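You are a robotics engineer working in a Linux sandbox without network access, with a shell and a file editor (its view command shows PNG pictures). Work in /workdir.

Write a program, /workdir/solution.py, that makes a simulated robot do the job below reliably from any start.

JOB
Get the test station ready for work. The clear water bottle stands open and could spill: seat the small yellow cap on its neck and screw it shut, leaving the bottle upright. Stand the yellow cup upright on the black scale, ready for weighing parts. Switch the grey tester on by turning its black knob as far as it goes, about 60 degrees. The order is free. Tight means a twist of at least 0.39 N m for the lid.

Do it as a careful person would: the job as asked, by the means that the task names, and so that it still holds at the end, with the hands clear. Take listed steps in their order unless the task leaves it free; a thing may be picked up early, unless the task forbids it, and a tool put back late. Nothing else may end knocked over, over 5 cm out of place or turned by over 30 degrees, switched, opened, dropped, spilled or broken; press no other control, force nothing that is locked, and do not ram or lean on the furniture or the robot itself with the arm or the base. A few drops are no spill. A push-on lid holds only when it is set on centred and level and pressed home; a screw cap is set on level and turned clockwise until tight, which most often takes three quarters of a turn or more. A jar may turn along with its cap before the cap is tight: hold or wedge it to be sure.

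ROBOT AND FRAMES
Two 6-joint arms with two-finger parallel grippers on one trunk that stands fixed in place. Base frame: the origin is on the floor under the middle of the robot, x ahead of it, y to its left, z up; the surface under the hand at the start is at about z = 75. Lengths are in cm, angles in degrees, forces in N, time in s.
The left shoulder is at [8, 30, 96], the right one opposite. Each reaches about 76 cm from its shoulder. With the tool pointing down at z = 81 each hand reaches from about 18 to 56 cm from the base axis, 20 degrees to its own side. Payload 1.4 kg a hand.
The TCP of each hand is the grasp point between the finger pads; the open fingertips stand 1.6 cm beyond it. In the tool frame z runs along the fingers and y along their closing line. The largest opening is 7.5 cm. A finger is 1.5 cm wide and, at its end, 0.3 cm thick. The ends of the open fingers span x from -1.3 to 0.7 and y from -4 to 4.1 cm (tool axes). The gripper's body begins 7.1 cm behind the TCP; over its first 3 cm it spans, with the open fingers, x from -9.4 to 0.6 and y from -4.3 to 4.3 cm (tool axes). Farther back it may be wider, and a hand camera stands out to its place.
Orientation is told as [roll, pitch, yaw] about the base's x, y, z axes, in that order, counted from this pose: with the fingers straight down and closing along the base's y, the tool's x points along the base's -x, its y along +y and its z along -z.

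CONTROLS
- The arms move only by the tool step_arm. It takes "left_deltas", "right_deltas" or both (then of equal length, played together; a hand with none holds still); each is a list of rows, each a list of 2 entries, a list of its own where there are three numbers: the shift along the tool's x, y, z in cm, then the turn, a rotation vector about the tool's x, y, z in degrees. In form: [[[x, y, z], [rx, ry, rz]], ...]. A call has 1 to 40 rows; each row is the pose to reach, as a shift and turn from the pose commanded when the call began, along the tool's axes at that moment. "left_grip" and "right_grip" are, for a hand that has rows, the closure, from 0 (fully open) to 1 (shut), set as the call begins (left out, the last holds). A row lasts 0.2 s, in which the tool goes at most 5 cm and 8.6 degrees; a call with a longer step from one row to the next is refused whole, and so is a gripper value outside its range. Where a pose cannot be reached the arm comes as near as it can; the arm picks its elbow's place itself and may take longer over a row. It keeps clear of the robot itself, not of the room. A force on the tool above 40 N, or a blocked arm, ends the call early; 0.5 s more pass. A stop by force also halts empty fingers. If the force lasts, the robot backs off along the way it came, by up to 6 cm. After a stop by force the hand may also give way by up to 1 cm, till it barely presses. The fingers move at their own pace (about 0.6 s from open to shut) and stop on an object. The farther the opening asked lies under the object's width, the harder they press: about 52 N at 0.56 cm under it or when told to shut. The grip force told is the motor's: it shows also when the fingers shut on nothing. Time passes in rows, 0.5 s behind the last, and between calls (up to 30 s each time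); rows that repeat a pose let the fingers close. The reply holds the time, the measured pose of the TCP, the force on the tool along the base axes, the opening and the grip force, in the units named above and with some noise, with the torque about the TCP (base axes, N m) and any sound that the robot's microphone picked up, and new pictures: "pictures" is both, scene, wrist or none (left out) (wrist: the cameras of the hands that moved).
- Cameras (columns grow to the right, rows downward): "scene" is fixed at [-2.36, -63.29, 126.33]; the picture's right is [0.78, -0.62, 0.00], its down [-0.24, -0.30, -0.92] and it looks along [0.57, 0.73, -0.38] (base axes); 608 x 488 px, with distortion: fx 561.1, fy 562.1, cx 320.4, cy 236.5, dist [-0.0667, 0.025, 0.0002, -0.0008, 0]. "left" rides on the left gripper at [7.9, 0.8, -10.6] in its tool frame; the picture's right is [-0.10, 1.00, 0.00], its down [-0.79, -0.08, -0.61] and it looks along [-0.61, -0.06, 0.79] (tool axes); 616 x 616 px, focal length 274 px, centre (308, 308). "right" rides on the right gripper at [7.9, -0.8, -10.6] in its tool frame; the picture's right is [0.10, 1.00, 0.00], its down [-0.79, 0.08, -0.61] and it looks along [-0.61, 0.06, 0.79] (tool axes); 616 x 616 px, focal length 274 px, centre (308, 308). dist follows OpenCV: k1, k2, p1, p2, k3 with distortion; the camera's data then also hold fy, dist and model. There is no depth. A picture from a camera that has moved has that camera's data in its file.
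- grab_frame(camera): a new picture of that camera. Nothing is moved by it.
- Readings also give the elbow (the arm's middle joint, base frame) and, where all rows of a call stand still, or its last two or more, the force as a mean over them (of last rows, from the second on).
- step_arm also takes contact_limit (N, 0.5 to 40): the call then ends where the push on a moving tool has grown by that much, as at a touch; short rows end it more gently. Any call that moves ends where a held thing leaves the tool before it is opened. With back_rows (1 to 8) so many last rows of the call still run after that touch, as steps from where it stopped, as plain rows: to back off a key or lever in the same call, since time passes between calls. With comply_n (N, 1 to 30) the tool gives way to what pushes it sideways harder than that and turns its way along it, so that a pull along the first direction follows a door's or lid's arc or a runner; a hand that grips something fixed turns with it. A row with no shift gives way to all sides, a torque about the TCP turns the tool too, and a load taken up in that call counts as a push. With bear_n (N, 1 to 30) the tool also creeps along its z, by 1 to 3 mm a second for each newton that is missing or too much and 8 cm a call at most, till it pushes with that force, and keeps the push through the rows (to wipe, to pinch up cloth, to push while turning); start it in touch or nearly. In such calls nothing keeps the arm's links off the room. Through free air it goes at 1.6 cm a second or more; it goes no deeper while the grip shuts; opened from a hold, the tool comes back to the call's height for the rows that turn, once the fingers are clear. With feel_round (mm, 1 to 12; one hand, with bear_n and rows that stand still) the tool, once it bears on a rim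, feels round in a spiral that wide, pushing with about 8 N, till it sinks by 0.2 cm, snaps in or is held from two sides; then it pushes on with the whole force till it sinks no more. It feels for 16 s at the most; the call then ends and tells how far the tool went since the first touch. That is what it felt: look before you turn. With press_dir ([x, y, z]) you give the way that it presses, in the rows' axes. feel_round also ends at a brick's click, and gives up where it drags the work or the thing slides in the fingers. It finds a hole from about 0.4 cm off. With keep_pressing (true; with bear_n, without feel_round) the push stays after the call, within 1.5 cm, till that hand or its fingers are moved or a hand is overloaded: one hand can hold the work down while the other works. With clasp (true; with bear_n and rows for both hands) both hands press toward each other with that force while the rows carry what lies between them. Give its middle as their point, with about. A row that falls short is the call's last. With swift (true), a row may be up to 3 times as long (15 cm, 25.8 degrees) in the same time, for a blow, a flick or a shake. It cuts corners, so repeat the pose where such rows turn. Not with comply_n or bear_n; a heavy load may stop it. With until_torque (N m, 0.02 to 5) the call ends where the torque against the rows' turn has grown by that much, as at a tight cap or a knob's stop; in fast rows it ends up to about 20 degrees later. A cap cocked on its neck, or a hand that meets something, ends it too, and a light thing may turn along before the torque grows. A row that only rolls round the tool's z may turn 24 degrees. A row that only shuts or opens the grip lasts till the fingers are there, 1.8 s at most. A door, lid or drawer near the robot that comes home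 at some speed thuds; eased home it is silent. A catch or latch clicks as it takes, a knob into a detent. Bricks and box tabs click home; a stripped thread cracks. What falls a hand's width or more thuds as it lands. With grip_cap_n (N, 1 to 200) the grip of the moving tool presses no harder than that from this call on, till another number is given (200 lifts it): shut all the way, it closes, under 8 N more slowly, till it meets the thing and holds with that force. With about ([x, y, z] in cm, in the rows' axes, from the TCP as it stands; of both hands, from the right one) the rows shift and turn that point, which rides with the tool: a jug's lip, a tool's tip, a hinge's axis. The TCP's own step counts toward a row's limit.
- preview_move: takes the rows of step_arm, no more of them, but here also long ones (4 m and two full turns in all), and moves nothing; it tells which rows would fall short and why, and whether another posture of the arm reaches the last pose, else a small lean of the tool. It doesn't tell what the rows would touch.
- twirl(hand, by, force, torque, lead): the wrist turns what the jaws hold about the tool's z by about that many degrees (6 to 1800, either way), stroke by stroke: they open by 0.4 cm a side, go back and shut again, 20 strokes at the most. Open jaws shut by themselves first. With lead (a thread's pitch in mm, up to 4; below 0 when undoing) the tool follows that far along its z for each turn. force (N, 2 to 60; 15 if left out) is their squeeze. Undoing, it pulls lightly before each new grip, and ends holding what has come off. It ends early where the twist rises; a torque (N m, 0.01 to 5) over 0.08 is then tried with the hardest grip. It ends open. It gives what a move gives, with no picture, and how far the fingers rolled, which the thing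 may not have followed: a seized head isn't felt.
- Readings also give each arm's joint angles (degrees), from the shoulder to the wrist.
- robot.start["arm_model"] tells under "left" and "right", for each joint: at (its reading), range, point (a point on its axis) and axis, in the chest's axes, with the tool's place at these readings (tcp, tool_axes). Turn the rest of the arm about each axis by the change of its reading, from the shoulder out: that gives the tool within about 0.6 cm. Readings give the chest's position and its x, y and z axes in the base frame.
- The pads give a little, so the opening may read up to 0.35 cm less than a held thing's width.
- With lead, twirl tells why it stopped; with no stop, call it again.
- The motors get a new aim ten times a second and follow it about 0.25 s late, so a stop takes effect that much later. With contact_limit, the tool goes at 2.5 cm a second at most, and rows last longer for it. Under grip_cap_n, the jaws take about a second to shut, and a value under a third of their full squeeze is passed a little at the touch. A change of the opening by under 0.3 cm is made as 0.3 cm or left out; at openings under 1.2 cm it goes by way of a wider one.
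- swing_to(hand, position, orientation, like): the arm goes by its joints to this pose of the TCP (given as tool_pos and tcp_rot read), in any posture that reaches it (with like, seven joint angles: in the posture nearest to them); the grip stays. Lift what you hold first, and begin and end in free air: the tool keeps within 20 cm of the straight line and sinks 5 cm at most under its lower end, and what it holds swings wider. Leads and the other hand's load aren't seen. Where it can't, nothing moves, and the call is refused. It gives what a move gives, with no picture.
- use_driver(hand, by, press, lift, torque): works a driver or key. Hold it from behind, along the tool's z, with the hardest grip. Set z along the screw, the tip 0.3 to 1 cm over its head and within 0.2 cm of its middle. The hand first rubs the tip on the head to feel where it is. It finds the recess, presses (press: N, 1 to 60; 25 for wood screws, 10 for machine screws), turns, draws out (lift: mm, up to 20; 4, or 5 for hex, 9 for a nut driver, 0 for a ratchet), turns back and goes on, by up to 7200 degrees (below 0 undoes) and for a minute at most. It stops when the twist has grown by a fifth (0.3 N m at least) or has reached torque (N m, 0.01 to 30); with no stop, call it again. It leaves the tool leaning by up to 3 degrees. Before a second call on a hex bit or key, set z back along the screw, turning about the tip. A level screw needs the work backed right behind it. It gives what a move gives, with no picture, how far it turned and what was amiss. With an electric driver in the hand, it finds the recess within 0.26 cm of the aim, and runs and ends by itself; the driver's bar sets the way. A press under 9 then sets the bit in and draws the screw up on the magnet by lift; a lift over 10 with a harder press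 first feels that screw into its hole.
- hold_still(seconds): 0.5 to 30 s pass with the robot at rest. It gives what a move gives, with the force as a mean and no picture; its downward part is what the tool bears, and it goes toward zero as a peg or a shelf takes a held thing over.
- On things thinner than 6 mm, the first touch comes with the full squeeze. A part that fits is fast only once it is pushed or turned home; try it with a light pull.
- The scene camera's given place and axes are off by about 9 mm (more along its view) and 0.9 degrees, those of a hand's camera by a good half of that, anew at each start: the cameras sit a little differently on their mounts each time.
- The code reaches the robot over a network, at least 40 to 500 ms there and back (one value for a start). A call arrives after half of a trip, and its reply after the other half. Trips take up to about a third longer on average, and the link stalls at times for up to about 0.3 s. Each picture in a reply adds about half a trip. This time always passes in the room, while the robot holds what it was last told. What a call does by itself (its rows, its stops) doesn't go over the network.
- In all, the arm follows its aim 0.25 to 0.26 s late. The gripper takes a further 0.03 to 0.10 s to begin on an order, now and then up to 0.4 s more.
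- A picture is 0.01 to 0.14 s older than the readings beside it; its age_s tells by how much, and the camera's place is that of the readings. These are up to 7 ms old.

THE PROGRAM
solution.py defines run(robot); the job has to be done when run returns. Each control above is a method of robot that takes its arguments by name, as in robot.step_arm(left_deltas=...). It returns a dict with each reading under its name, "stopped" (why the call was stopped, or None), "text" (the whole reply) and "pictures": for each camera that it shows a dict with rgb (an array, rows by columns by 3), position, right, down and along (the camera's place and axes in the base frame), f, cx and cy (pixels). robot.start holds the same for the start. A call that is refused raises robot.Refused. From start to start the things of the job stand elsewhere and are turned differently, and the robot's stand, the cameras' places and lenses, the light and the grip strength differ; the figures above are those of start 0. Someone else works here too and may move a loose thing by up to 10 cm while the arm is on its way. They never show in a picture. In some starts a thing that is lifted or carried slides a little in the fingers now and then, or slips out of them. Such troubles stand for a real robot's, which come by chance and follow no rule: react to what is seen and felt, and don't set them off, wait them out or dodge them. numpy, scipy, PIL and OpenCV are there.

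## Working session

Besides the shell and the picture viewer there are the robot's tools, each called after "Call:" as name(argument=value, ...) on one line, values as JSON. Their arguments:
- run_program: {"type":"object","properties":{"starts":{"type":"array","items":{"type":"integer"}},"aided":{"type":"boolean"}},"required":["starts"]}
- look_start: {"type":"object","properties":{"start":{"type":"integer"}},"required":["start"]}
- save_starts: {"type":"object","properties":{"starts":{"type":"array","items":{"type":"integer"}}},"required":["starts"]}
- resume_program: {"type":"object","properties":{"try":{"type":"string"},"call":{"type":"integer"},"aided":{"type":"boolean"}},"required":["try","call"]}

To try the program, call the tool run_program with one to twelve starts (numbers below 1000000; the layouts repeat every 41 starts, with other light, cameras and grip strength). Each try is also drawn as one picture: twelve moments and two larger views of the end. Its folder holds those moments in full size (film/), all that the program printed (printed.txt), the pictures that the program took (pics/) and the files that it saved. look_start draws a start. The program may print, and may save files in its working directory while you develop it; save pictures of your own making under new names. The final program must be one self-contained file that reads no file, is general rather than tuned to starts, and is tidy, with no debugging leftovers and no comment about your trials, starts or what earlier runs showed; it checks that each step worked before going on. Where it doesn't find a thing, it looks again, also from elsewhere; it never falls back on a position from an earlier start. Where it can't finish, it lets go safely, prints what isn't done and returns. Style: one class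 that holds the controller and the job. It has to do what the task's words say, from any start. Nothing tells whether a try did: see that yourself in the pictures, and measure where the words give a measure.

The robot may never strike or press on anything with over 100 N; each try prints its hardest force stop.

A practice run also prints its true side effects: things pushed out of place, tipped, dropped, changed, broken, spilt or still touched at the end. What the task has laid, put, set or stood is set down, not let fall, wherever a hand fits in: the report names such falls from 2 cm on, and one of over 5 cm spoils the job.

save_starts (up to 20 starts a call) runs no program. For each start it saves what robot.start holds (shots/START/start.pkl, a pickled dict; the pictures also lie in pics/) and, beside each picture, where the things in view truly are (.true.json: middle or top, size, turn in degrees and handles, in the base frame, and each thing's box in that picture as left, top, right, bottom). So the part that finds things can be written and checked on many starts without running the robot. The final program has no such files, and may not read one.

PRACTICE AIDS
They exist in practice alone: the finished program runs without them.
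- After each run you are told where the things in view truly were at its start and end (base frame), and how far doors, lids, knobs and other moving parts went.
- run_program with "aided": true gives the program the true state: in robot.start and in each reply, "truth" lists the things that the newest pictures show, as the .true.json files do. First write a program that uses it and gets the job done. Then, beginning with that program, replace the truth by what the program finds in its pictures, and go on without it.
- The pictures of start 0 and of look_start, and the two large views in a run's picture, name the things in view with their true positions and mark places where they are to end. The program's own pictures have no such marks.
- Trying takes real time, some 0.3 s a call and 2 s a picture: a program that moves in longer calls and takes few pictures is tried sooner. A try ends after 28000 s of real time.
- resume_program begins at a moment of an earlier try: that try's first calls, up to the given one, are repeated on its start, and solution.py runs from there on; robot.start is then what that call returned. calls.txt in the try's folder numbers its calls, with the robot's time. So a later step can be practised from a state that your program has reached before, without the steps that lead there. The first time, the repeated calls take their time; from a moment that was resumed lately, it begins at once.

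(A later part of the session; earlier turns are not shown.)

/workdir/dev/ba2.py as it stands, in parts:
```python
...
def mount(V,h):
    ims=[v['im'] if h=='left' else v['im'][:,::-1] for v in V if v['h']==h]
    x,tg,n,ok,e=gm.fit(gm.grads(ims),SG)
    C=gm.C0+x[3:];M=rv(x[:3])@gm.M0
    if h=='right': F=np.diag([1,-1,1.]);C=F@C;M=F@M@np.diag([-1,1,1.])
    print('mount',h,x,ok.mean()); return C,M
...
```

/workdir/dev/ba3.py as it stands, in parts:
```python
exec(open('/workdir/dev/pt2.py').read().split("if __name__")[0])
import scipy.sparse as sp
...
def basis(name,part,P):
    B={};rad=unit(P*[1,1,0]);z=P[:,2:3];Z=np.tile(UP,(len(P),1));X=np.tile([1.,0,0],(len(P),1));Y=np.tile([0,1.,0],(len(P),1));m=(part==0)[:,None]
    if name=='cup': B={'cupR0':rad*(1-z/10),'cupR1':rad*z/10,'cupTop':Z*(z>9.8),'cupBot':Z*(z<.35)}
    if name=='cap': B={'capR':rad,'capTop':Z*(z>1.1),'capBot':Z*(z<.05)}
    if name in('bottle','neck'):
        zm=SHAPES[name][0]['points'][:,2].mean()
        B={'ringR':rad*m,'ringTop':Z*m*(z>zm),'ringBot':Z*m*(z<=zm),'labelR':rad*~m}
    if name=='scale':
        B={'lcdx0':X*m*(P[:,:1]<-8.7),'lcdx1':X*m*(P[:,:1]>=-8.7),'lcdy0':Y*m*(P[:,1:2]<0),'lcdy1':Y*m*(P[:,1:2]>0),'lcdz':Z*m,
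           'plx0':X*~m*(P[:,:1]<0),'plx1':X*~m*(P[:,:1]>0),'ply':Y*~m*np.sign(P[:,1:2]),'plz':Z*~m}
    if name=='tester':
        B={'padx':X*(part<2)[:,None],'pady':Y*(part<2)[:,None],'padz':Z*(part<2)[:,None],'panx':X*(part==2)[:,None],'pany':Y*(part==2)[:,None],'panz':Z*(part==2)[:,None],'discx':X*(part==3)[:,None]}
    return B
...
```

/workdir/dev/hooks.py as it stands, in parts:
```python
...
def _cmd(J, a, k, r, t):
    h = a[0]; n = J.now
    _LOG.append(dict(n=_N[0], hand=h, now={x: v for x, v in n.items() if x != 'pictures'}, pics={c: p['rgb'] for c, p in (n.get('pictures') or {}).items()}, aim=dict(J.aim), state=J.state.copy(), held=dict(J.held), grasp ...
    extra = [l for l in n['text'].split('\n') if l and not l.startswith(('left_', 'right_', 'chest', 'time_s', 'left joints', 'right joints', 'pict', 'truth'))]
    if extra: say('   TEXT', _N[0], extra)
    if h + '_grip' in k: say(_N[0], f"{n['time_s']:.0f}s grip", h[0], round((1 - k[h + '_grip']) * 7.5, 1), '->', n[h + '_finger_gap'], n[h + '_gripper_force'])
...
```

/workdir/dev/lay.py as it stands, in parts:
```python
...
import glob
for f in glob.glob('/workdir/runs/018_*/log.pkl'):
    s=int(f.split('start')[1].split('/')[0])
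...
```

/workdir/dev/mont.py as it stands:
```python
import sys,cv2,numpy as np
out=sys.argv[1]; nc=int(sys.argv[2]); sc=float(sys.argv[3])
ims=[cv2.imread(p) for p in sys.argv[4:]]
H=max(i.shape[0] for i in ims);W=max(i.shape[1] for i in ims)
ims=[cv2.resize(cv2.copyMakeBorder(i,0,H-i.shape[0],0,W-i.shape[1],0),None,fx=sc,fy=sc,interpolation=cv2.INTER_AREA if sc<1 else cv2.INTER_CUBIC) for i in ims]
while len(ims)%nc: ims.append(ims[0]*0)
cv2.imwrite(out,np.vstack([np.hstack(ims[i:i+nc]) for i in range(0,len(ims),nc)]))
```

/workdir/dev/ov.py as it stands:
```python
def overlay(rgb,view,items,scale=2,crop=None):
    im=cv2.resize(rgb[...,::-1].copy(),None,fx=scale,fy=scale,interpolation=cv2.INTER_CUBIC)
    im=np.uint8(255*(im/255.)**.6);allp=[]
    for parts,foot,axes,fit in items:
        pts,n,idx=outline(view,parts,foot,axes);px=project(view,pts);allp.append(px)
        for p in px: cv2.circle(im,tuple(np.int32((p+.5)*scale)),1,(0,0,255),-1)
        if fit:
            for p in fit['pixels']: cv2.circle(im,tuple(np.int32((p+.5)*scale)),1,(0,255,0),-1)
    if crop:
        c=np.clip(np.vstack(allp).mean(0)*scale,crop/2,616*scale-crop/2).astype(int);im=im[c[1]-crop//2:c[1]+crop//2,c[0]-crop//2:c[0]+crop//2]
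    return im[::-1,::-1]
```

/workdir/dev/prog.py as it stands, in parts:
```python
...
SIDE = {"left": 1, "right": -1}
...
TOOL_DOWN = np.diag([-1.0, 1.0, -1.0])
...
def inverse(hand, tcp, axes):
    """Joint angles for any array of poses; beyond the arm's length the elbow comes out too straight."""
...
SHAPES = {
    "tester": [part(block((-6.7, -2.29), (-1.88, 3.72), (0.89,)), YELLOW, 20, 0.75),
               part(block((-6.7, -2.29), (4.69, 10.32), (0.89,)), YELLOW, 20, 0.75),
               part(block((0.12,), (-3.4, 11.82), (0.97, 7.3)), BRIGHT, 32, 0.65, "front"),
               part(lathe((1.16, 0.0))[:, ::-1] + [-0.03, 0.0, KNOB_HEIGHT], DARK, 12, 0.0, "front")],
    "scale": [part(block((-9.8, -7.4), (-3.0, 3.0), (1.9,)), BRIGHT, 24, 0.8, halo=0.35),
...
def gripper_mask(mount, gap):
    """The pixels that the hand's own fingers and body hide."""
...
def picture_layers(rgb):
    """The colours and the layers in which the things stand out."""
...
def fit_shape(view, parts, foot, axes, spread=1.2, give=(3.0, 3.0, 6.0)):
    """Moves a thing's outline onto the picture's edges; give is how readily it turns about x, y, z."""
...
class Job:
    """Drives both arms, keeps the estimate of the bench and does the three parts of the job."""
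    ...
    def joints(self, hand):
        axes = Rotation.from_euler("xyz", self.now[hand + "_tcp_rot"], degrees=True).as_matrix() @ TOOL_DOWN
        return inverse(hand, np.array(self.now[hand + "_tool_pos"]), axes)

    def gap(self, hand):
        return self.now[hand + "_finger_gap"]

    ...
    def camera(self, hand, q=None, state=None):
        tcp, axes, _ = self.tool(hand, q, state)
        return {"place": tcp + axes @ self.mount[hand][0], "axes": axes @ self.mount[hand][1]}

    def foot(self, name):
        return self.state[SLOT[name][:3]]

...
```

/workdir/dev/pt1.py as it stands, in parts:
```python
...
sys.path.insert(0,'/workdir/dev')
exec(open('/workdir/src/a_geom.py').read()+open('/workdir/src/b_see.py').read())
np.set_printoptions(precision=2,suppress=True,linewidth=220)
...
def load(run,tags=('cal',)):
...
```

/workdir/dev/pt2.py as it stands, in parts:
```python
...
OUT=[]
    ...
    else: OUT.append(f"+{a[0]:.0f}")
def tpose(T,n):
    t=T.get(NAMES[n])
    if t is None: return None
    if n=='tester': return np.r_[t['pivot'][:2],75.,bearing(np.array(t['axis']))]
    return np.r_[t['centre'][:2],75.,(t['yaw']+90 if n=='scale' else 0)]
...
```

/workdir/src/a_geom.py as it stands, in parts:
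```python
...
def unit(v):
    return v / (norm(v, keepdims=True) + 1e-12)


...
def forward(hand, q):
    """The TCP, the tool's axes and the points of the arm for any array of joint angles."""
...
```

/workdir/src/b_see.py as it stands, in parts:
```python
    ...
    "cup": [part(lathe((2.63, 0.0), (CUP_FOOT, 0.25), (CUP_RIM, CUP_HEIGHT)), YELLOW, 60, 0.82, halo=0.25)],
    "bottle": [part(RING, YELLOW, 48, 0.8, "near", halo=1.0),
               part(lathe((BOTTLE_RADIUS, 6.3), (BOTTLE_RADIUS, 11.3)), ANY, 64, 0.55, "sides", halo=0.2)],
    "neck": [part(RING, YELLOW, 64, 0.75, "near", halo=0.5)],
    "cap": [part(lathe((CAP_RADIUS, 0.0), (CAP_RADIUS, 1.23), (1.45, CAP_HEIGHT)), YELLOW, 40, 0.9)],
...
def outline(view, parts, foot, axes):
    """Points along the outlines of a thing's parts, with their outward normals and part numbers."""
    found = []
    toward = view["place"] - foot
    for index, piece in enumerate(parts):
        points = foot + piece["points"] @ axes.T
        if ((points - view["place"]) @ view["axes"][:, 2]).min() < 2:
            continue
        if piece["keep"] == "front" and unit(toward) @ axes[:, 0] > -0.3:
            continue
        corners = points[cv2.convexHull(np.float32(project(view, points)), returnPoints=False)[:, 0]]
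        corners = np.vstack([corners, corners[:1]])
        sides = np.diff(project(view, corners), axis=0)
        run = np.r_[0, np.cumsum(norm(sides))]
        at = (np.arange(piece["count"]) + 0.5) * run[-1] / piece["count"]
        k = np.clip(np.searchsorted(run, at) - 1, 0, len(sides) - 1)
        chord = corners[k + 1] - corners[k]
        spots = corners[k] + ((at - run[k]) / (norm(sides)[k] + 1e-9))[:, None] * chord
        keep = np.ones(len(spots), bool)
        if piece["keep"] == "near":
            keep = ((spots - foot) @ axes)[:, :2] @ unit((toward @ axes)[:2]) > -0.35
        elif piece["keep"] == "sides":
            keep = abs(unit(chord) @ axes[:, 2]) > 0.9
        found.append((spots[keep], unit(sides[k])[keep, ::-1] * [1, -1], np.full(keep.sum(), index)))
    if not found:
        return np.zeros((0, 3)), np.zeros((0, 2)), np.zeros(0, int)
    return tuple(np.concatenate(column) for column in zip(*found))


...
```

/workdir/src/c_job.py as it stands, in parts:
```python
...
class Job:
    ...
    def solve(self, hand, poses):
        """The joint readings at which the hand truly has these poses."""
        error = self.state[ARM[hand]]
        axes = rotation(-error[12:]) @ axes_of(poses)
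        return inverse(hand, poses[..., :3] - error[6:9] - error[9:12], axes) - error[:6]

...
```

Call:
run_program(starts=[43], aided=true)

```text
start 43: the program ran to its end; ended at 191 s after 76 calls; force stops 0; side effects: none; picture: runs/019_start43/film.png
truly, at the start (base frame, cm): plastic cup middle [30.3, -9.5, 80.0], turned -174.0 degrees; bench scale pan top [62.8, -23.2, 76.8], turned -135.0 degrees; tester power knob middle [74.2, -6.6, 79.0], turned to 0.0 degrees (shut 0.0, open 60.0); water bottle middle [50.5, 8.8, 85.6], turned -18.0 degrees; batch card middle [33.9, -32.5, 75.1], turned -131.0 degrees; rubber stamp middle [43.8, -39.6, 78.9], turned -125.0 degrees; test switch lever middle [42.5, -21.2, 75.3], turned to -0.0 degrees (shut 0.0, open 16.0); marker pen middle [49.5, -32.5, 75.9], turned -50.0 degrees; test switch middle [43.5, -20.2, 75.3], turned -135.0 degrees; bench scale tare button middle [51.5, -19.7, 76.9], slid to -0.0 (shut 0.0, open 0.2); sponge middle [38.2, -49.5, 76.6]; ink pad middle [25.3, -42.6, 75.8], turned -135.0 degrees; bench scale middle [61.5, -21.9, 75.9], turned -135.0 degrees; switch wire middle [54.2, -10.7, 75.1]; switch wire middle [52.9, -9.4, 75.1]; lid middle [62.9, 20.5, 75.6], turned -135.0 degrees
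truly, at the end (base frame, cm): plastic cup middle [63.2, -23.2, 81.8], turned 154.0 degrees; bench scale pan top [62.8, -23.2, 76.8], turned -135.0 degrees; tester power knob middle [74.2, -6.6, 79.0], turned to 60.0 degrees (shut 0.0, open 60.0); water bottle middle [50.5, 8.8, 85.6], turned -18.0 degrees; ink pad middle [25.3, -42.6, 75.8], turned -135.0 degrees; batch card middle [33.9, -32.5, 75.1], turned -131.0 degrees; rubber stamp middle [43.8, -39.6, 78.9], turned -125.0 degrees; sponge middle [38.2, -49.5, 76.6]; pliers middle [24.0, -54.0, 75.8], turned -40.0 degrees; marker pen middle [49.5, -32.5, 75.9], turned -50.0 degrees; test switch lever middle [42.5, -21.2, 75.3], turned to -0.0 degrees (shut 0.0, open 16.0); test switch middle [43.5, -20.2, 75.3], turned -135.0 degrees; bench scale tare button middle [51.5, -19.7, 76.9], slid to -0.0 (shut 0.0, open 0.2); parts bin middle [49.1, -66.1, 81.2], turned -135.0 degrees; parts bin middle [61.9, -53.4, 81.2], turned -135.0 degrees; bench scale middle [61.5, -21.9, 75.9], turned -135.0 degrees
truly, parts that move: tester power knob turns from 0 (shut) to 60 (open) degrees: 0 at the start, 0 to 60 on the way, 60 at the end; test switch lever turns from 0 (shut) to 16 (open) degrees: -0 at the start, -0 to -0 on the way, -0 at the end; bench scale tare button slides from 0 (shut) to 2 (open) mm: -0 at the start, -0 to -0 on the way, -0 at the end
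the bottle is not where it was
```

```bash
cd /workdir; cut -c1-260 runs/019_start43/log.txt | tail -n +22; ls runs/019_start43/pics | tail -8
```

```text
23  look r scale[-0.22 0.17] | scale:1.0:3 scale:1.0:4
23  look r bottle[-0.22 0.03] scale[-0.15 0.09] cup[-0.19 0.13] tester[-0.2 0.1] | tester:0.0:2 tester:0.0:2 scale:0.7:4 scale:0.7:4 cup:1.0:2 cup:1.0:2 bottle:0.0:4 bottle:0.0:4 cap:0.9:48 cap:0.9:48 cap:0.9:47
23  look r bottle[-0.19 0.02] scale[-0.13 0.07] tester[-0.16 0.08] | tester:0.9:3 tester:0.9:3 scale:0.9:3 scale:0.9:3 bottle:0.9:4 bottle:0.9:4
23  look r bottle[-0.2  0.02] scale[-0.14 0.06] cup[-0.18 0.11] tester[-0.17 0.07] | tester:0.7:4 tester:0.7:5 scale:1.0:3 scale:1.0:3 cup:1.0:2 cup:1.0:2 bottle:0.0:1 bottle:0.0:3
24 62s go r [30.1 -38.1 103.9 -15.1 24.8 -0.1] miss [0.11 -0.07 -0.11] [-0.1 -0.2 -0.1] F [-2 2 -2] Tz -0.1 0.05 gap 7.49 
== switch_on
24  plan_push 2.8s ('right', -1, array([35., 60., 90.])) 
25 69s grip r 0.0 -> 0.0 0.1
25  route 1.1s 2 
26 76s go r [51.1 -23.8 99.4 17.1 68.8 48.9] miss [-0.11 0.01 -0.1 ] [0.1 -0.3 0.1] F [-6 0 0] Tz -0.01 0.08 gap 0.0 
27 80s go r [67.5 -4.5 80.4 -10.  60.6 90.8] miss [0.19 0.14 0.65] [0.1 0.6 0.8] F [-3 -3 3] Tz 0.08 0.1 gap 0.0 
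28  look r tester[0.  0.19] | tester:0.5:7 tester:0.5:11
29 84s go r [69.8 -6.4 79.1 -9.9 60.7 90.3] miss [0.09 0.18 0.31] [0.2 0.7 0.3] F [-9 -4 4] Tz -0.07 0.01 gap 0.0 
30 85s go r [69.8 -6.4 79. -10.  60.2 90. ] miss [0.04 0.16 0.21] [0.1 0.2 0. ] F [-4 -2 3] Tz -0.02 0.01 gap 0.0 
31 86s go r [69.6 -6.7 78.5 -9.9 59.4 90. ] miss [-0.14 -0.13 -0.32] [0.1 -0.6 -0. ] F [-4 -1 3] Tz -0.04 0.06 gap 0.0 
32 88s go r [69.8 -6.5 78.8 -10.3 60.  89.7] miss [0.04 0.05 0.03] [-0.2 0. -0.3] F [-7 -4 3] Tz 0.03 0.08 gap 0.0 
33  look r tester[0.01 0.18] | tester:0.3:6 tester:0.3:7
34 91s go r [71.1 -7.7 79. -9.8 60.2 90.2] miss [0.04 0.1 0.24] [0.2 0.2 0.2] F [-7 -2 2] Tz -0.07 0.04 gap 0.0 
35 92s go r [71.1 -8.  78.8 -10.3 60.  90.2] miss [0.13 -0.13 -0.02] [-0.2 0.  0.2] F [-6 -3 2] Tz 0.01 0.0 gap 0.0 
36 94s go r [70.7 -7.9 78.2 -10.1 59.5 89.6] miss [-0.36 -0.01 -0.59] [-0. -0.5 -0.4] F [4 1 -3] Tz -0.04 0.06 gap 0.0 
37 95s go r [71.1 -8.  78.7 -10.5 59.8 90. ] miss [0.07 -0.14 -0.09] [-0.4 -0.2 -0. ] F [-2 -1 0] Tz 0.04 0.04 gap 0.0 
  TEXT 38 ['heard: click']
38 99s go r [73.2 -6.1 78.1 -11.4 58.9 88.7] miss [-0.15 -0.63 -0.68] [-1.3 -1.1 -1.3] F [-10 -5  3] Tz -0.04 0.05 gap 0.0 
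39 101s go r [69.8 -4.2 77.3 -11.5 58.8 88.5] miss [-0.71 -0.49 -1.76] [-1.4 -1.2 -1.5] F [5 2 -5] Tz -0.05 0.04 gap 0.0 
40 103s go r [67.2 -4.7 78.9 -10.3 59.3 89.3] miss [-0.24 -0.14 -0.86] [-0.2 -0.7 -0.7] F [5 2 -4] Tz 0.0 0.07 gap 0.0 
41  look r tester[0.01 0.19] | tester:0.3:5 tester:0.3:7
41  knob_angle 0.0s 63.0 60.0
== weigh_cup
41  plan_cup 3.5s ('right', array([-0.82, -3.39, 9.81, 0. , 35.27, 8.16]), np.float64(40.35925278835235)) 
42 109s grip r 4.5 -> 4.51 0.1
== take right cup [-0.82 -3.39 9.81 0.  35.27 8.16] 40.35925278835235
42  route 0.9s 2 
43 113s go r [70.8 -15.9 87.5  2.8 47.2 56.7] miss [0.25 0.14 0.72] [0.2 0.8 0.3] F [-11 -1  0] Tz -0.02 0.05 gap 4.51 
44 119s go r [31. -13.3 92.6 40.2 35.3  8.1] miss [-0.12 -0.15 -0.25] [-0.1 -0. -0. ] F [2 2 0] Tz -0.02 0.05 gap 4.51 
45  look r bottle[-0.08 0.09] scale[0.04 0.13] cup[-0.05 0.14] tester[0.02 0.17] | tester:0.6:5 tester:0.6:5 scale:1.0:2 scale:1.0:2 cup:1.0:3 cup:1.0:6 bottle:0.0:5 bottle:0.0:5
46 123s go r [31.5 -12.6 88.  40.5 34.9  8.3] miss [-0.37 -0.09 -0.33] [0.1 -0.4 0.2] F [0 0 2] Tz 0.01 0.06 gap 4.51 
47 124s go r [31.9 -12.4 88.4 40.6 35.2  8.2] miss [0.11 0.08 0.04] [0.2 -0.1 0.1] F [-2 -1 -1] Tz -0.04 0.04 gap 4.51 
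48 126s go r [31.9 -12.4 88.5 40.4 35.4  8.3] miss [0.04 0.04 0.15] [0.1 0.1 0.2] F [3 1 0] Tz 0.02 0.0 gap 4.51 
49 127s go r [31.7 -12.5 88.2 40.  35.2  7.8] miss [-0.09 -0.04 -0.15] [-0.4 -0.1 -0.3] F [1 0 2] Tz 0.03 0.04 gap 4.51 
50  look r bottle[-0.07 0.08] scale[0.05 0.13] cup[-0.05 0.13] tester[0.03 0.15] | tester:0.0:3 tester:0.0:4 scale:0.9:22 scale:0.9:28 cup:1.0:2 cup:1.0:7 bottle:0.0:4 bottle:0.0:5
51 131s go r [31.7 -12.5 84.7 40.3 34.9  7.8] miss [-0.1 -0.  -0.09] [-0.1 -0.4 -0.3] F [-1 0 2] Tz -0.05 0.05 gap 4.51 
52 132s go r [31.7 -12.5 84.8 40.7 35.6  8.7] miss [-0.11 -0.03 0.03] [0.3 0.3 0.6] F [2 2 -2] Tz -0.01 0.03 gap 4.51 
53 134s go r [32. -12.5 85.  40.3 35.5  8.1] miss [0.21 0.03 0.16] [-0.1 0.2 -0. ] F [-5 -2 0] Tz -0.08 0.07 gap 4.51 
54 135s go r [31.9 -12.5 84.8 40.4 35.2  8.2] miss [0.06 0.01 0.02] [0.1 -0.1 0. ] F [1 0 1] Tz 0.0 0.04 gap 4.51 
55 138s grip r 0.0 -> 0.41 26.9
56 141s go r [31.9 -12.6 89.1 39.8 35.1  7.8] miss [0.02 -0.09 0.03] [-0.6 -0.1 -0.4] F [0 0 -3] Tz -0.01 0.05 gap 0.41 
57  look r scale[0.05 0.12] tester[0.04 0.14] | tester:0.7:4 tester:0.7:4 scale:0.9:4 scale:0.9:5
   true cup [30.2, -9.8, 84.2] -173.0 0 
57  grasp cup sup [1.] [0.83] centre [2.72 2.96 4.25] was [2.63 3.08 4.39] true [2.81 2.86 4.28] turn [-2.2 -0.1 -2.4]
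57  route 0.2s 2 
58 149s go r [52.3 -23.  91.2 14.8 35.  8. ] miss [-0.16 0.12 -0.15] [0.3 -0.2 -0.2] F [-5 0 -2] Tz 0.03 0.04 gap 0.41 
59 152s go r [62.5 -26.7 89.  7.  35.1  8.2] miss [-0.07 -0.07 -0.02] [0.1 -0.1 0. ] F [-9 0 -1] Tz 0.03 0.07 gap 0.41 
60  look r tester[0.08 0.13] | tester:0.0:6 tester:0.0:10
   true cup [62.5, -23.1, 84.3] 154.0 0 
60  grasp cup sup [1.] [0.83] centre [2.75 2.94 4.27] was [2.63 3.08 4.39] true [2.67 3.08 4.35] turn [-0.4 -0.8 0.4]
60  route 0.1s 1 
61 155s go r [62.6 -26.5 89.1  7.5 35.1  8.4] miss [0.04 0.08 0.08] [0.6 -0.1 0.2] F [-1 0 1] Tz 0.05 0.06 gap 0.41 
62  look r tester[0.09 0.13] | tester:0.0:4 tester:0.0:8
   true cup [62.9, -23.1, 84.3] 154.0 1 
62  grasp cup sup [1.] [0.83] centre [2.74 2.94 4.28] was [2.63 3.08 4.39] true [2.67 3.07 4.38] turn [-1.1 -0.5 -0.9]
63 158s go r [62.4 -26.6 87.3  6.7 34.8  8.1] miss [-0.12 0.  -0.17] [-0.2 -0.4 -0.1] F [-1 -1 1] Tz 0.05 0.06 gap 0.41 
64 159s go r [62.4 -26.7 87.1  6.7 34.9  8.2] miss [-0.12 -0.09 -0.32] [-0.2 -0.3 -0. ] F [-1 0 0] Tz -0.01 0.05 gap 0.41 
65 161s go r [62.7 -26.6 87.6  6.7 35.4  7.9] miss [0.16 -0.01 0.16] [-0.2 0.2 -0.3] F [-10  0 -3] Tz -0.01 0.03 gap 0.41 
66 162s go r [62.6 -26.7 87.4  7.  35.3  8.4] miss [0.06 -0.04 -0.07] [0.1 0.1 0.2] F [5 0 -1] Tz 0.02 0.03 gap 0.41 
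67 164s go r [62.7 -26.6 86.8  6.9 36.  8.2] miss [0.16 0.05 0.53] [0.1 0.8 0. ] F [3 -1 2] Tz 0.01 0.05 gap 0.41 
68 166s grip r 4.5 -> 4.49 0.0
69 168s go r [62.9 -26.6 92.  6.8 35.8  8.1] miss [0.23 -0.01 -0.64] [-0.1 -0.1 -0.1] F [-3 0 -2] Tz -0.03 0.05 gap 4.49 
70  look r cup[0.03 -0.03] tester[0.1 0.14] | tester:0.0:4 tester:0.0:7 cup:1.0:3 cup:1.0:3
== cap_bottle
71 172s grip r 7.5 -> 7.49 0.0
== take right bottle [0. 0. 11. 0. 85. 0.] 41.17492734789016
71  route 0.6s 2 
72 176s go r [52.5 -19.6 95.3 37.4 47.3 -4.7] miss [-0.1 -0.07 0.36] [-0.1 0.5 -0. ] F [4 0 1] Tz -0.04 0.06 gap 7.49 
73 180s go r [43.  2.2 89.3 41.3 85.1 -0.1] miss [0.08 -0.07 0.3 ] [0.2 0.1 -0.1] F [-2 -3 2] Tz 0.04 0.05 gap 7.49 
74  look r |
!! take the bottle is not where it was
74  route 0.9s 2 
75 185s go r [36.2  1.4 108.6 34.4 80.1 -4.7] miss [0.01 0.03 0.32] [0.1 0.8 0.4] F [0 -2 -2] Tz 0.08 0.01 gap 7.49 
76 191s go r [30. -37.9 104. -14.7 24.7  0.1] miss [0.03 0.12 -0.01] [0.3 -0.3 0.1] F [-4 3 -5] Tz -0.01 0.02 gap 7.49 
cpu 24 calls 76
081_right.json
081_right.png
083_right.json
083_right.png
093_right.json
093_right.png
098_right.json
098_right.png
```

```bash
cd /workdir; ls runs/019_start43/pics/*png | tr '\n' ' ' | sed 's#runs/019_start43/pics/##g'; python3 dev/mont.py /tmp/m.png 3 0.7 $(ls runs/019_start43/pics/*right.png | tail -n 11 | sed -n '1p;2p;3p;6p;9p;11p'); sed -n 1,3p runs/019_start43/calls.txt; sed -n 72,78p runs/019_start43/calls.txt | cut -c1-150
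cat > dev/lag2.py <<'E'
import sys,pickle,types
exec(open('/workdir/dev/prog.py').read())
np.set_printoptions(precision=2,suppress=True,linewidth=220)
def jq(n,h): return inverse(h,np.array(n[h+'_tool_pos']),Rotation.from_euler('xyz',n[h+'_tcp_rot'],degrees=True).as_matrix()@TOOL_DOWN)
if __name__=='__main__':
  log=pickle.load(open(sys.argv[1]+'/log.pkl','rb'))
  for a,b in zip(log,log[1:]):
    h=b['hand'];q0,q1=jq(a['now'],h),jq(b['now'],h)
    if int(sys.argv[2])<=b['n']<=int(sys.argv[3]): print(b['n'],h[0],q1.round(0),'d',(q1-q0).round(1),'aim-q',b['aim'][h]-q1)
E
python3 dev/lag2.py runs/019_start43 24 56
```

```text
000_left.png 000_right.png 000_scene.png 005_left.png 007_left.png 010_left.png 013_left.png 016_left.png 020_right.png 023_right.png 026_right.png 028_right.png 031_right.png 039_right.png 046_right.png 056_right.png 062_right.png 069_right.png 077_right.png 081_right.png 083_right.png 093_right.png 098_right.png 1 2.3 s step_arm
2 4.7 s step_arm
3 8.4 s step_arm
72 175.9 s step_arm
73 179.9 s step_arm
74 180.8 s step_arm
75 185.1 s step_arm
76 190.9 s step_arm
24 r [-18. -12. 103.  68.   2.  -4.] d [-48.3 -10.3  11.6  -8.1   7.3 -23.6] aim-q [-0.01  0.14 -0.52 -0.33  0.24 -0.12]
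25 r [-18. -12. 103.  68.   2.  -5.] d [ 0.   0.1 -0.1  0.1 -0.  -0.3] aim-q [-0.03  0.08 -0.4  -0.39  0.24  0.15]
26 r [ -2.   6. 125. -15.  19.  40.] d [ 15.7  17.5  22.3 -82.7  16.9  44.6] aim-q [ 0.24  0.38 -0.65 -0.66  0.13  0.42]
27 r [ 26.  67.  70.  -8. -29. 109.] d [ 28.2  61.2 -55.3   6.7 -48.8  68.8] aim-q [ 0.14  0.73 -0.43  0.19 -0.32  0.03]
28 r [ 26.  67.  70.  -8. -29. 109.] d [ 0.   0.  -0.1  0.1 -0.   0. ] aim-q [ 0.14  0.72 -0.37  0.14 -0.32  0.02]
29 r [ 23.  73.  61.  -7. -27. 107.] d [-2.8  5.9 -8.7  1.2  2.3 -2.3] aim-q [-0.21  0.66 -0.6   0.93  0.43 -0.21]
30 r [ 23.  73.  61.  -6. -27. 107.] d [-0.   0.  -0.3  0.9  0.   0.1] aim-q [-0.29  0.7  -0.35  0.54  0.48  0.34]
31 r [ 23.  73.  62.  -6. -27. 107.] d [-0.3  0.   0.6  0.1  0.5  0.1] aim-q [-0.08  0.69  0.42 -0.23  0.02  0.26]
32 r [ 23.  73.  61.  -5. -27. 107.] d [ 0.2  0.2 -0.8  0.2 -0.7 -0.2] aim-q [ 0.01  0.55 -0.21 -0.52 -0.22 -0.1 ]
33 r [ 23.  73.  61.  -6. -27. 106.] d [-0.  -0.   0.1 -0.2 -0.  -0.1] aim-q [ 0.04  0.57 -0.3  -0.34 -0.21 -0.03]
34 r [ 21.  75.  57.  -4. -26. 105.] d [-1.8  1.6 -3.5  1.1  1.7 -1. ] aim-q [-0.24  0.79 -0.45  0.44  0.25 -0.1 ]
35 r [ 21.  75.  57.  -4. -26. 106.] d [-0.1  0.5 -0.6  0.4 -0.2  0.3] aim-q [-0.12  0.43  0.07  0.15 -0.24  0.14]
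36 r [ 21.  75.  58.  -5. -26. 105.] d [ 0.2 -0.3  1.5 -0.6  0.2 -0.4] aim-q [ 0.   -0.63  0.07  0.01  0.27 -0.16]
37 r [ 21.  75.  57.  -4. -26. 106.] d [-0.2  0.3 -1.5  0.9 -0.3  0.3] aim-q [-0.13 -0.58 -0.24 -0.02 -0.14  0.1 ]
38 r [ 22.  87.  31.  11. -27. 106.] d [  1.   12.1 -25.4  14.9  -1.3   0.5] aim-q [ 0.4   0.26 -0.15 -1.34  0.2   0.25]
39 r [ 25.  79.  51.   1. -30. 108.] d [ 3.2 -8.5 19.5 -9.8 -2.7  2.1] aim-q [ 0.01 -1.13 -1.1   0.09  0.55  0.02]
40 r [ 26.  69.  68.  -7. -29. 108.] d [ 0.4 -9.4 16.9 -8.3  0.4  0. ] aim-q [ 0.12 -1.26  0.64 -0.55  0.34  0.34]
41 r [ 26.  69.  68.  -7. -29. 108.] d [ 0.  0.  0. -0. -0.  0.] aim-q [ 0.11 -1.27  0.61 -0.51  0.35  0.34]
42 r [ 26.  69.  68.  -7. -29. 109.] d [-0.  -0.1  0.1 -0.1  0.2  0.2] aim-q [ 0.12 -1.19  0.51 -0.44  0.18  0.13]
43 r [10. 67. 38. 31. -4. 60.] d [-15.9  -1.8 -29.6  38.   25.3 -48.4] aim-q [-0.2   0.27  0.42 -0.08  0.33 -0.34]
44 r [ 28. -10. 132.  27.   8.  -3.] d [ 18.6 -77.5  93.4  -3.6  11.8 -63.1] aim-q [ 0.21 -0.74  0.46  0.55 -0.32 -0.27]
45 r [ 28. -10. 132.  28.   8.  -3.] d [ 0.   0.1 -0.1  0.2 -0.   0. ] aim-q [ 0.18 -0.82  0.55  0.34 -0.3  -0.29]
46 r [ 29.  -4. 137.  17.   8.  -2.] d [  0.8   6.6   5.3 -11.   -0.3   0.6] aim-q [-0.05  0.53 -0.06  0.03 -0.21  0.05]
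47 r [ 29.  -3. 136.  17.   8.  -3.] d [-0.2  0.5 -1.3  0.5  0.2 -0.4] aim-q [-0.2   0.13 -0.46  0.26  0.3  -0.26]
48 r [ 29.  -4. 136.  17.   8.  -2.] d [-0.  -0.5  0.2  0.  -0.   0.2] aim-q [-0.06 -0.8   0.76 -0.48 -0.4   0.12]
49 r [ 29.  -3. 136.  17.   7.  -2.] d [ 0.2  0.1  0.5 -0.5 -0.4  0. ] aim-q [-0.14  0.34  0.35 -0.12 -0.03 -0.48]
50 r [ 29.  -3. 136.  17.   7.  -2.] d [0. 0. 0. 0. 0. 0.] aim-q [-0.14  0.34  0.35 -0.12 -0.03 -0.48]
51 r [ 29.   2. 141.   7.   8.  -3.] d [-0.2  5.2  4.3 -9.4  0.4 -0.2] aim-q [-0.53  0.18  0.59 -0.54  0.74 -0.36]
52 r [ 29.   1. 141.   7.   8.  -2.] d [-0.4 -0.6  0.6 -0.6  0.6  0.3] aim-q [-0.3  -0.56  0.08 -0.1   0.34 -0.07]
53 r [ 29.   2. 140.   7.   8.  -3.] d [-0.   0.4 -0.8  0.5 -0.2 -0.3] aim-q [ 0.05  0.45 -0.56  0.24 -0.27 -0.47]
54 r [ 29.   2. 141.   7.   8.  -3.] d [ 0.1  0.1  0.1  0.1 -0.   0. ] aim-q [ 0.04  0.01  0.73 -0.5  -0.29  0.1 ]
55 r [ 29.   2. 141.   7.   8.  -3.] d [-0. -0.  0.  0.  0. -0.] aim-q [ 0.05  0.04  0.7  -0.5  -0.29  0.11]
56 r [ 29.  -4. 135.  19.   8.  -2.] d [ 0.  -6.1 -5.6 11.7 -0.4  0.1] aim-q [-0.   -0.66 -0.5  -0.03  0.09 -0.02]
```

View /tmp/m.png

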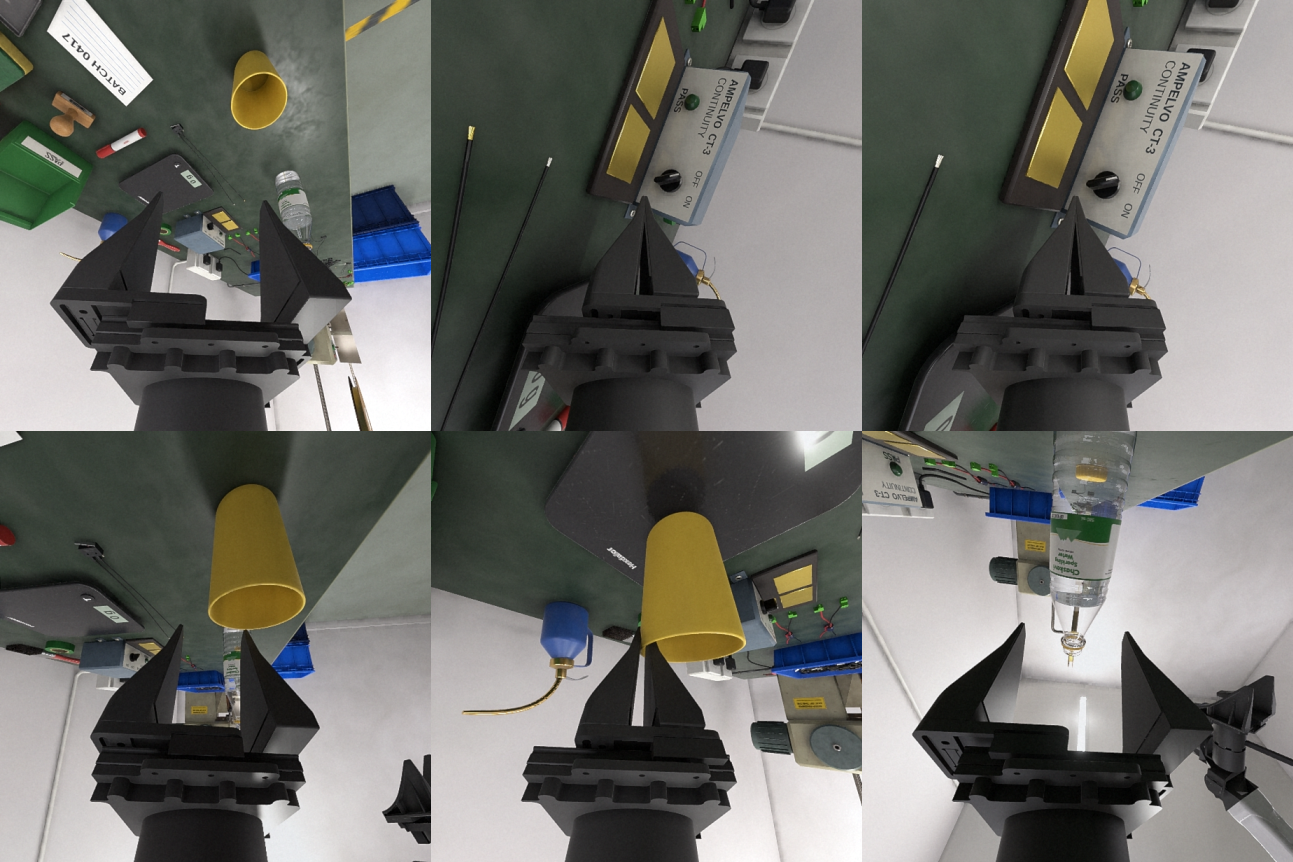

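```bash
cd /workdir; cat > dev/rp.py <<'E'
import sys,pickle,types,glob,time
exec(open('/workdir/dev/prog.py').read());exec(open('/workdir/dev/ov.py').read())
np.set_printoptions(precision=2,suppress=True,linewidth=220)
NAMES={'cap':'lid','cup':'plastic cup','bottle':'water bottle','neck':'water bottle','tester':'tester power knob','scale':'bench scale'}
def rdir(run): return run if '/' in run else glob.glob(f'/workdir/runs/*_start{run}')[-1] if '_' not in run else '/workdir/runs/'+run
def loadrun(run):
    d=sorted(glob.glob(f'/workdir/runs/*_start{run}'))[-1] if '_' not in str(run) else '/workdir/runs/'+run
    log=pickle.load(open(d+'/log.pkl','rb'));files={c:sorted(glob.glob(f'{d}/pics/*_{c}.png')) for c in('left','right','scene')}
    for l in log: l['pics']={c:files[c].pop(0) for c in l['pics']}
    return log
def at(log,n):
    i=[l['n'] for l in log].index(n);l=log[i];J=Job(types.SimpleNamespace(start=log[0]['now']))
    J.now=l['now'];J.state=l['state'].copy();J.held=l['held'];J.grasp=l['grasp'];J.mount=l['mount'];J.known=dict(l['known']);h=l['hand'];J.last_posture={x:J.joints(x) for x in SIDE}
    J.doubt=l.get('doubt',J.doubt).copy()
    rgb=cv2.imread(l['pics'][h])[...,::-1].copy() if h in l['pics'] else None
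    v=None
    if rgb is not None: v=J.view[h]=dict(picture_layers(rgb),hidden=gripper_mask(J.mount[h],J.gap(h)),**J.camera(h))
    return J,h,rgb,v
def truth(l,n):
    for t in l['now'].get('truth') or []:
        if t['name']==NAMES[n]: return t
E
sed -i 's/state=J.state.copy(),/state=J.state.copy(), doubt=J.doubt.copy(),/' dev/hooks.py
cat > /tmp/t.py <<'E'
exec(open('/workdir/dev/rp.py').read())
log=loadrun(43);J,h,rgb,v=at(log,74)
for sp in (.6,2):
  f=fit_shape(v,SHAPES['bottle'],J.foot('bottle'),np.eye(3),sp);print(f['support'],f['shown'],f['foot'])
f=fit_shape(v,SHAPES['bottle'],J.foot('bottle'),np.eye(3),.6)
cv2.imwrite('/tmp/m.png',overlay(rgb,v,[(SHAPES['bottle'],J.foot('bottle'),np.eye(3),f)],3,1100)[:,300:800])
E
python3 /tmp/t.py
```

```text
[0.61 0.9 ] [1. 1.] [50.39  9.2  74.86]
[0.71 0.6 ] [1. 1.] [53.25 10.91 76.38]
```

View /tmp/m.png

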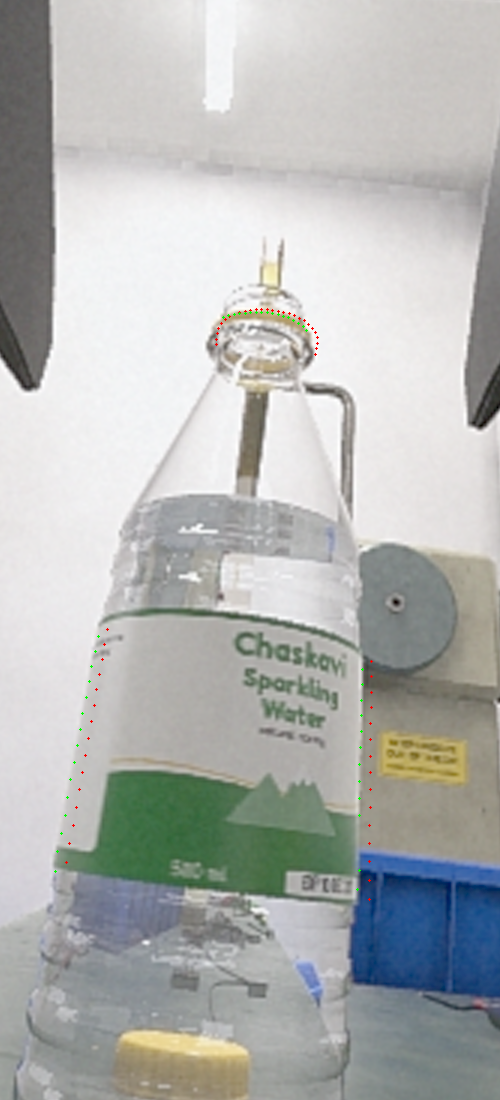

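```bash
cd /workdir; cat > dev/fric.py <<'E'
import sys,pickle,glob
exec(open('/workdir/dev/lag2.py').read().split("if __name__")[0])
rows=[]
for d in sorted(glob.glob('/workdir/runs/0*/log.pkl')):
    k=int(d.split('/')[-2][:3])
    if k not in(10,18) and k<19: continue
    log=pickle.load(open(d,'rb'))
    for a,b in zip(log,log[1:]):
        for h in SIDE:
            if k<19:
                if b[0] not in('cal','jgo'): continue
                q0,q1,aim=jq(a[1],h),jq(b[1],h),inverse(h,*b[4][h]);s=np.sign(q1-q0)*(abs(q1-q0)>2.5)
            else:
                if b['hand']!=h or 'dirn' not in b or b['held'][h]: continue
                q0,q1,aim=jq(a['now'],h),jq(b['now'],h),b['aim'][h];s=b['dirn']
            if abs(s).sum(): rows.append((d.split('/')[-2]+h[0],q1,s,aim-q1))
Q=np.array([r[1] for r in rows]);S=np.array([r[2] for r in rows]);Y=np.array([r[3] for r in rows]);G=np.array([r[0] for r in rows])
Q0=Q.copy();Q0[:,0]=0;tcp,ax,(sh,el,kn,wr,mo)=forward('left',Q0);hand=(tcp+wr)/2
tau={1:(el[:,0]+wr[:,0]+hand[:,0]-3*sh[:,0])/150,2:(wr[:,0]+hand[:,0]-2*el[:,0])/80,3:(hand[:,0]-kn[:,0])/16}
for j in range(6):
    m=S[:,j]!=0;t=tau.get(j,Q[:,0]*0)
    A=np.c_[S[:,j],S[:,j]*abs(t),t,np.ones(len(t))][m];y=Y[m,j];w=np.ones(len(y))
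    for _ in range(5): x=np.linalg.solve(A.T*w@A+1e-3*np.eye(4),A.T*w@y);r=y-A@x;w=1/(1+(r/.3)**2)
    per=np.array([[(r[G[m]==g]*S[m,j][G[m]==g]).mean(),r[G[m]==g].mean()] for g in sorted(set(G[m])) if (G[m]==g).sum()>3])
    print(j,m.sum(),'s, s|t|, t, 1:',x,'res',r.std().round(2),'mad',(1.48*np.median(abs(r))).round(2),'per-arm band/offset sd',per.std(0),'t range',t.min().round(2),t.max().round(2))
E
python3 dev/fric.py
python3 - <<'E'
s=open('/workdir/src/b_see.py').read()
s=s.replace('''ANY, 64, 0.55, "sides", halo=0.2)]''','''ANY, 56, 0.55, "near", halo=0.2)]''')
s=s.replace('''YELLOW, 48, 0.8, "near", halo=1.0)''','''YELLOW, 48, 0.8, "collar", halo=1.0)''').replace('''YELLOW, 64, 0.75, "near", halo=0.5)''','''YELLOW, 64, 0.75, "collar", halo=0.5)''')
s=s.replace('''        corners = points[cv2''','''        if piece["keep"] == "collar" and unit(view["place"] - points.mean(0)) @ axes[:, 2] < -0.15:
            continue
        corners = points[cv2''')
s=s.replace('''        keep = np.ones(len(spots), bool)
        if piece["keep"] == "near":
            keep = ((spots - foot) @ axes)[:, :2] @ unit((toward @ axes)[:2]) > -0.35
        elif piece["keep"] == "sides":
            keep = abs(unit(chord) @ axes[:, 2]) > 0.9
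''','''        keep = np.ones(len(spots), bool)
        if piece["keep"] in ("near", "collar"):
            keep = ((spots - foot) @ axes)[:, :2] @ unit((toward @ axes)[:2]) > -0.2
''')
open('/workdir/src/b_see.py','w').write(s)
s=open('/workdir/dev/pt2.py').read()
s=s.replace("def tpose","""_f=Job.fuse
def _fu(J,h,n,f,*a):
    r=_f(J,h,n,f,*a);OUT.append(f"{n}{f['support'].round(1)}c{r[0]:.0f}");return r
Job.fuse=_fu
def tpose""",1)
open('/workdir/dev/pt2.py','w').write(s)
s=open('/workdir/dev/ba3.py').read()
s=s.replace("'labelR':rad*~m}","'labelR':rad*~m,'labTop':Z*~m*(z>SHAPES['bottle'][1]['points'][:,2].max()-.02),'labBot':Z*~m*(z<SHAPES['bottle'][1]['points'][:,2].min()+.02)}")
open('/workdir/dev/ba3.py','w').write(s)
E
export OMP_NUM_THREADS=1; python3 dev/ba3.py runs/018_* runs/007_start2+runs/008_start2 runs/007_start19 | grep -v '^     ' | sed -n 11,12p | cut -c1-330; python3 dev/pt2.py v runs/018_* runs/007_start2+runs/008_start2 | grep -o 'bottle\[[^c]*c[0-9]*' | uniq -w14 | tr '\n' ' '
```

```text
0 100 s, s|t|, t, 1: [ 0.22  0.    0.   -0.01] res 0.16 mad 0.16 per-arm band/offset sd [0.07 0.08] t range -0.0 -0.0
1 85 s, s|t|, t, 1: [-0.43  1.88  0.29 -0.36] res 0.2 mad 0.19 per-arm band/offset sd [0.1  0.11] t range 0.23 0.82
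2 99 s, s|t|, t, 1: [-0.79  1.68 -0.85  0.63] res 0.36 mad 0.32 per-arm band/offset sd [0.12 0.18] t range 0.66 0.82
3 36 s, s|t|, t, 1: [ 0.17  0.17 -0.8   0.15] res 0.31 mad 0.34 per-arm band/offset sd nan t range 0.11 0.93
4 74 s, s|t|, t, 1: [ 0.32  0.    0.   -0.  ] res 0.18 mad 0.2 per-arm band/offset sd [0.08 0.1 ] t range -0.0 -0.0
5 98 s, s|t|, t, 1: [ 0.3   0.    0.   -0.03] res 0.18 mad 0.16 per-arm band/offset sd [0.06 0.07] t range -0.0 -0.0
capR 0.00±0.01; capTop 0.05±0.02; capBot 0.06±0.02; bias_cap0 0.15±0.07; ringR -0.01±0.01; ringTop 0.11±0.05; ringBot 0.05±0.02; labelR 0.01±0.01; labTop 0.30±0.03; labBot 0.47±0.02; bias_bottle0 -0.30±0.12; bias_bottle1 0.01±0.09; cupR0 -0.00±0.01; cupR1 0.00±0.01; cupTop 0.03±0.02; cupBot -0.00±0.02; bias_cup0 -0.05±0.08; lcdx
{np.str_('bottle0'): np.float64(0.28), np.str_('bottle1'): np.float64(0.56), np.str_('cap0'): np.float64(0.24), np.str_('cup0'): np.float64(0.2), np.str_('scale0'): np.float64(0.15), np.str_('scale1'): np.float64(0.38), np.str_('tester0'): np.float64(0.26), np.str_('tester1'): np.float64(0.27), np.str_('tester2'): np.float64(0.2
bottle[.9 .8]c9 bottle[1. .9]c11 bottle[1. .7]c15 bottle[ 0.63 0.53 -0.05 1.86] tester[ 0.3  0.02 0.02 -0.13] sc bottle[.9 .8]c6 bottle[1. .8]c9 bottle[1. .9]c7 bottle[. .7]c76 bottle[1. .7]c4 bottle[. .7]c12 bottle[ 0.1  0.1 -0.02 0.34] tester[ 0.13 -0.02 -0.09 -0.2 ] sc bottle[.9 .9]c5 bottle[1. .9]c3 bottle[ 0.05 -0.59 -0.01 -4.02] tester[ 0.25 -0.49 -0.02 0.32] sc bottle[1. .9]c16 bottle[. .8]c13 bottle[. .8]c20 bottle[.9 .8]c58 bottle[0.49 0.12 0.07 3.05] tester[-0.01 -0.27 -0.01 -0.14] sc bottle[1. .8]c12 bottle[. .8]c3 bottle[. .8]c13 bottle[.9 .7]c44 bottle[1. .8]c41 bottle[-0.1 -0.01 0.2 -0.04] tester[-0.05 0.06 -0.04 -0.02] sc bottle[1. .9]c14 bottle[1. .5]c7 bottle[.9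 .9]c9 bottle[1. .8]c18 bottle[-0.26 0.24 -0.08 6.82] tester[-0.02 -0.06 -0.  -0.15] sc bottle[1. .8]c12 bottle[1. .6]c11 bottle[1. .7]c19 bottle[-0.01 0.36 -0.05 -8.67] tester[ 0.05 0.13 -0.  0.36] sc bottle[1. .8]c6 bottle[1. .7]c26 bottle[1. .9]c12 bottle[.9 .6]c39 bottle[.9 .7]c37 bottle[ 0.31 0.02 -0.03 -5.4 ] tester[ 0.06 -0.16 -0.03 -0.29] sc bottle[1. .8]c9 bottle[1. .7]c6 bottle[1. .8]c13 bottle[1. .7]c4 bottle[.9 .6]c6 bottle[. .7]c18 bottle[. .7]c40 bottle[1. .7]c19 bottle[. .7]c10 bottle[. .7]c24 bottle[1. .7]c14 bottle[.8 .6]c10 bottle[.8 1. ]c8 bottle[.9 1. ]c5 bottle[. .7]c21 bottle[. .7]c38 bottle[. .7]c6 bottle[. .7]c15 bottle[ 0.25 -0.05 0.29 0.51] tester[ 0.32 -0.12 -0.13 -0.11] sc 
numpy/_core/_methods.py:222: RuntimeWarning: Degrees of freedom <= 0 for slice
  ret = _var(a, axis=axis, dtype=dtype, out=out, ddof=ddof,
numpy/_core/_methods.py:180: RuntimeWarning: invalid value encountered in divide
  arrmean = um.true_divide(arrmean, div, out=arrmean,
numpy/_core/_methods.py:214: RuntimeWarning: invalid value encountered in scalar divide
  ret = ret.dtype.type(ret / rcount)
```

```bash
cd /workdir; sed -i 's/(BOTTLE_RADIUS, 6.3), (BOTTLE_RADIUS, 11.3)/(BOTTLE_RADIUS, 6.8), (BOTTLE_RADIUS, 11.62)/' src/b_see.py; export OMP_NUM_THREADS=1; python3 dev/ba3.py runs/018_* runs/007_start2+runs/008_start2 runs/007_start19 | grep -v '^     ' | sed -n 11,12p | cut -c1-230; python3 dev/pt2.py v runs/018_* runs/007_start2+runs/008_start2 | grep -v ^runs | grep -o 'bottle\[[^c]*c[0-9]*' | uniq -w14 | tr '\n' ' ' | sed 's/bottle//g'
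```

```text
capR 0.00±0.01; capTop 0.06±0.02; capBot 0.07±0.02; bias_cap0 0.16±0.07; ringR -0.02±0.01; ringTop 0.15±0.05; ringBot 0.03±0.02; labelR 0.02±0.01; labTop -0.29±0.07; labBot -0.02±0.02; bias_bottle0 -0.30±0.11; bias_bottle1 0.06±0.
{np.str_('bottle0'): np.float64(0.31), np.str_('bottle1'): np.float64(0.61), np.str_('cap0'): np.float64(0.32), np.str_('cup0'): np.float64(0.2), np.str_('scale0'): np.float64(0.15), np.str_('scale1'): np.float64(0.37), np.str_('t
[1. .8]c4 [1. .9]c2 [1. .8]c6 [.9 .8]c2 [1. .9]c3 [.9 .7]c17 [. .6]c17 [.9 .9]c1 [1. .8]c3 [1. .9]c4 [. .7]c10 [.9 .8]c14 [1. .8]c10 [. .8]c5 [.9 .8]c11 [1. .8]c4 [1. .7]c5 [.9 1. ]c4 [.9 .8]c6 [1. .7]c3 [1. .8]c3 [.9 .7]c13 [1. .7]c5 [1. .8]c5 [.9 .7]c12 [1. .7]c2 [1. .8]c10 [.9 .7]c7 [.9 .6]c20 [. .7]c27 [. .7]c32 [1. .8]c4 [. .7]c6 [. .7]c10 [1. .7]c13 [1. .8]c4 [.9 .9]c8 [1. .9]c10 [. .7]c6 [. .7]c9 [. .7]c13 [. .7]c21 
```

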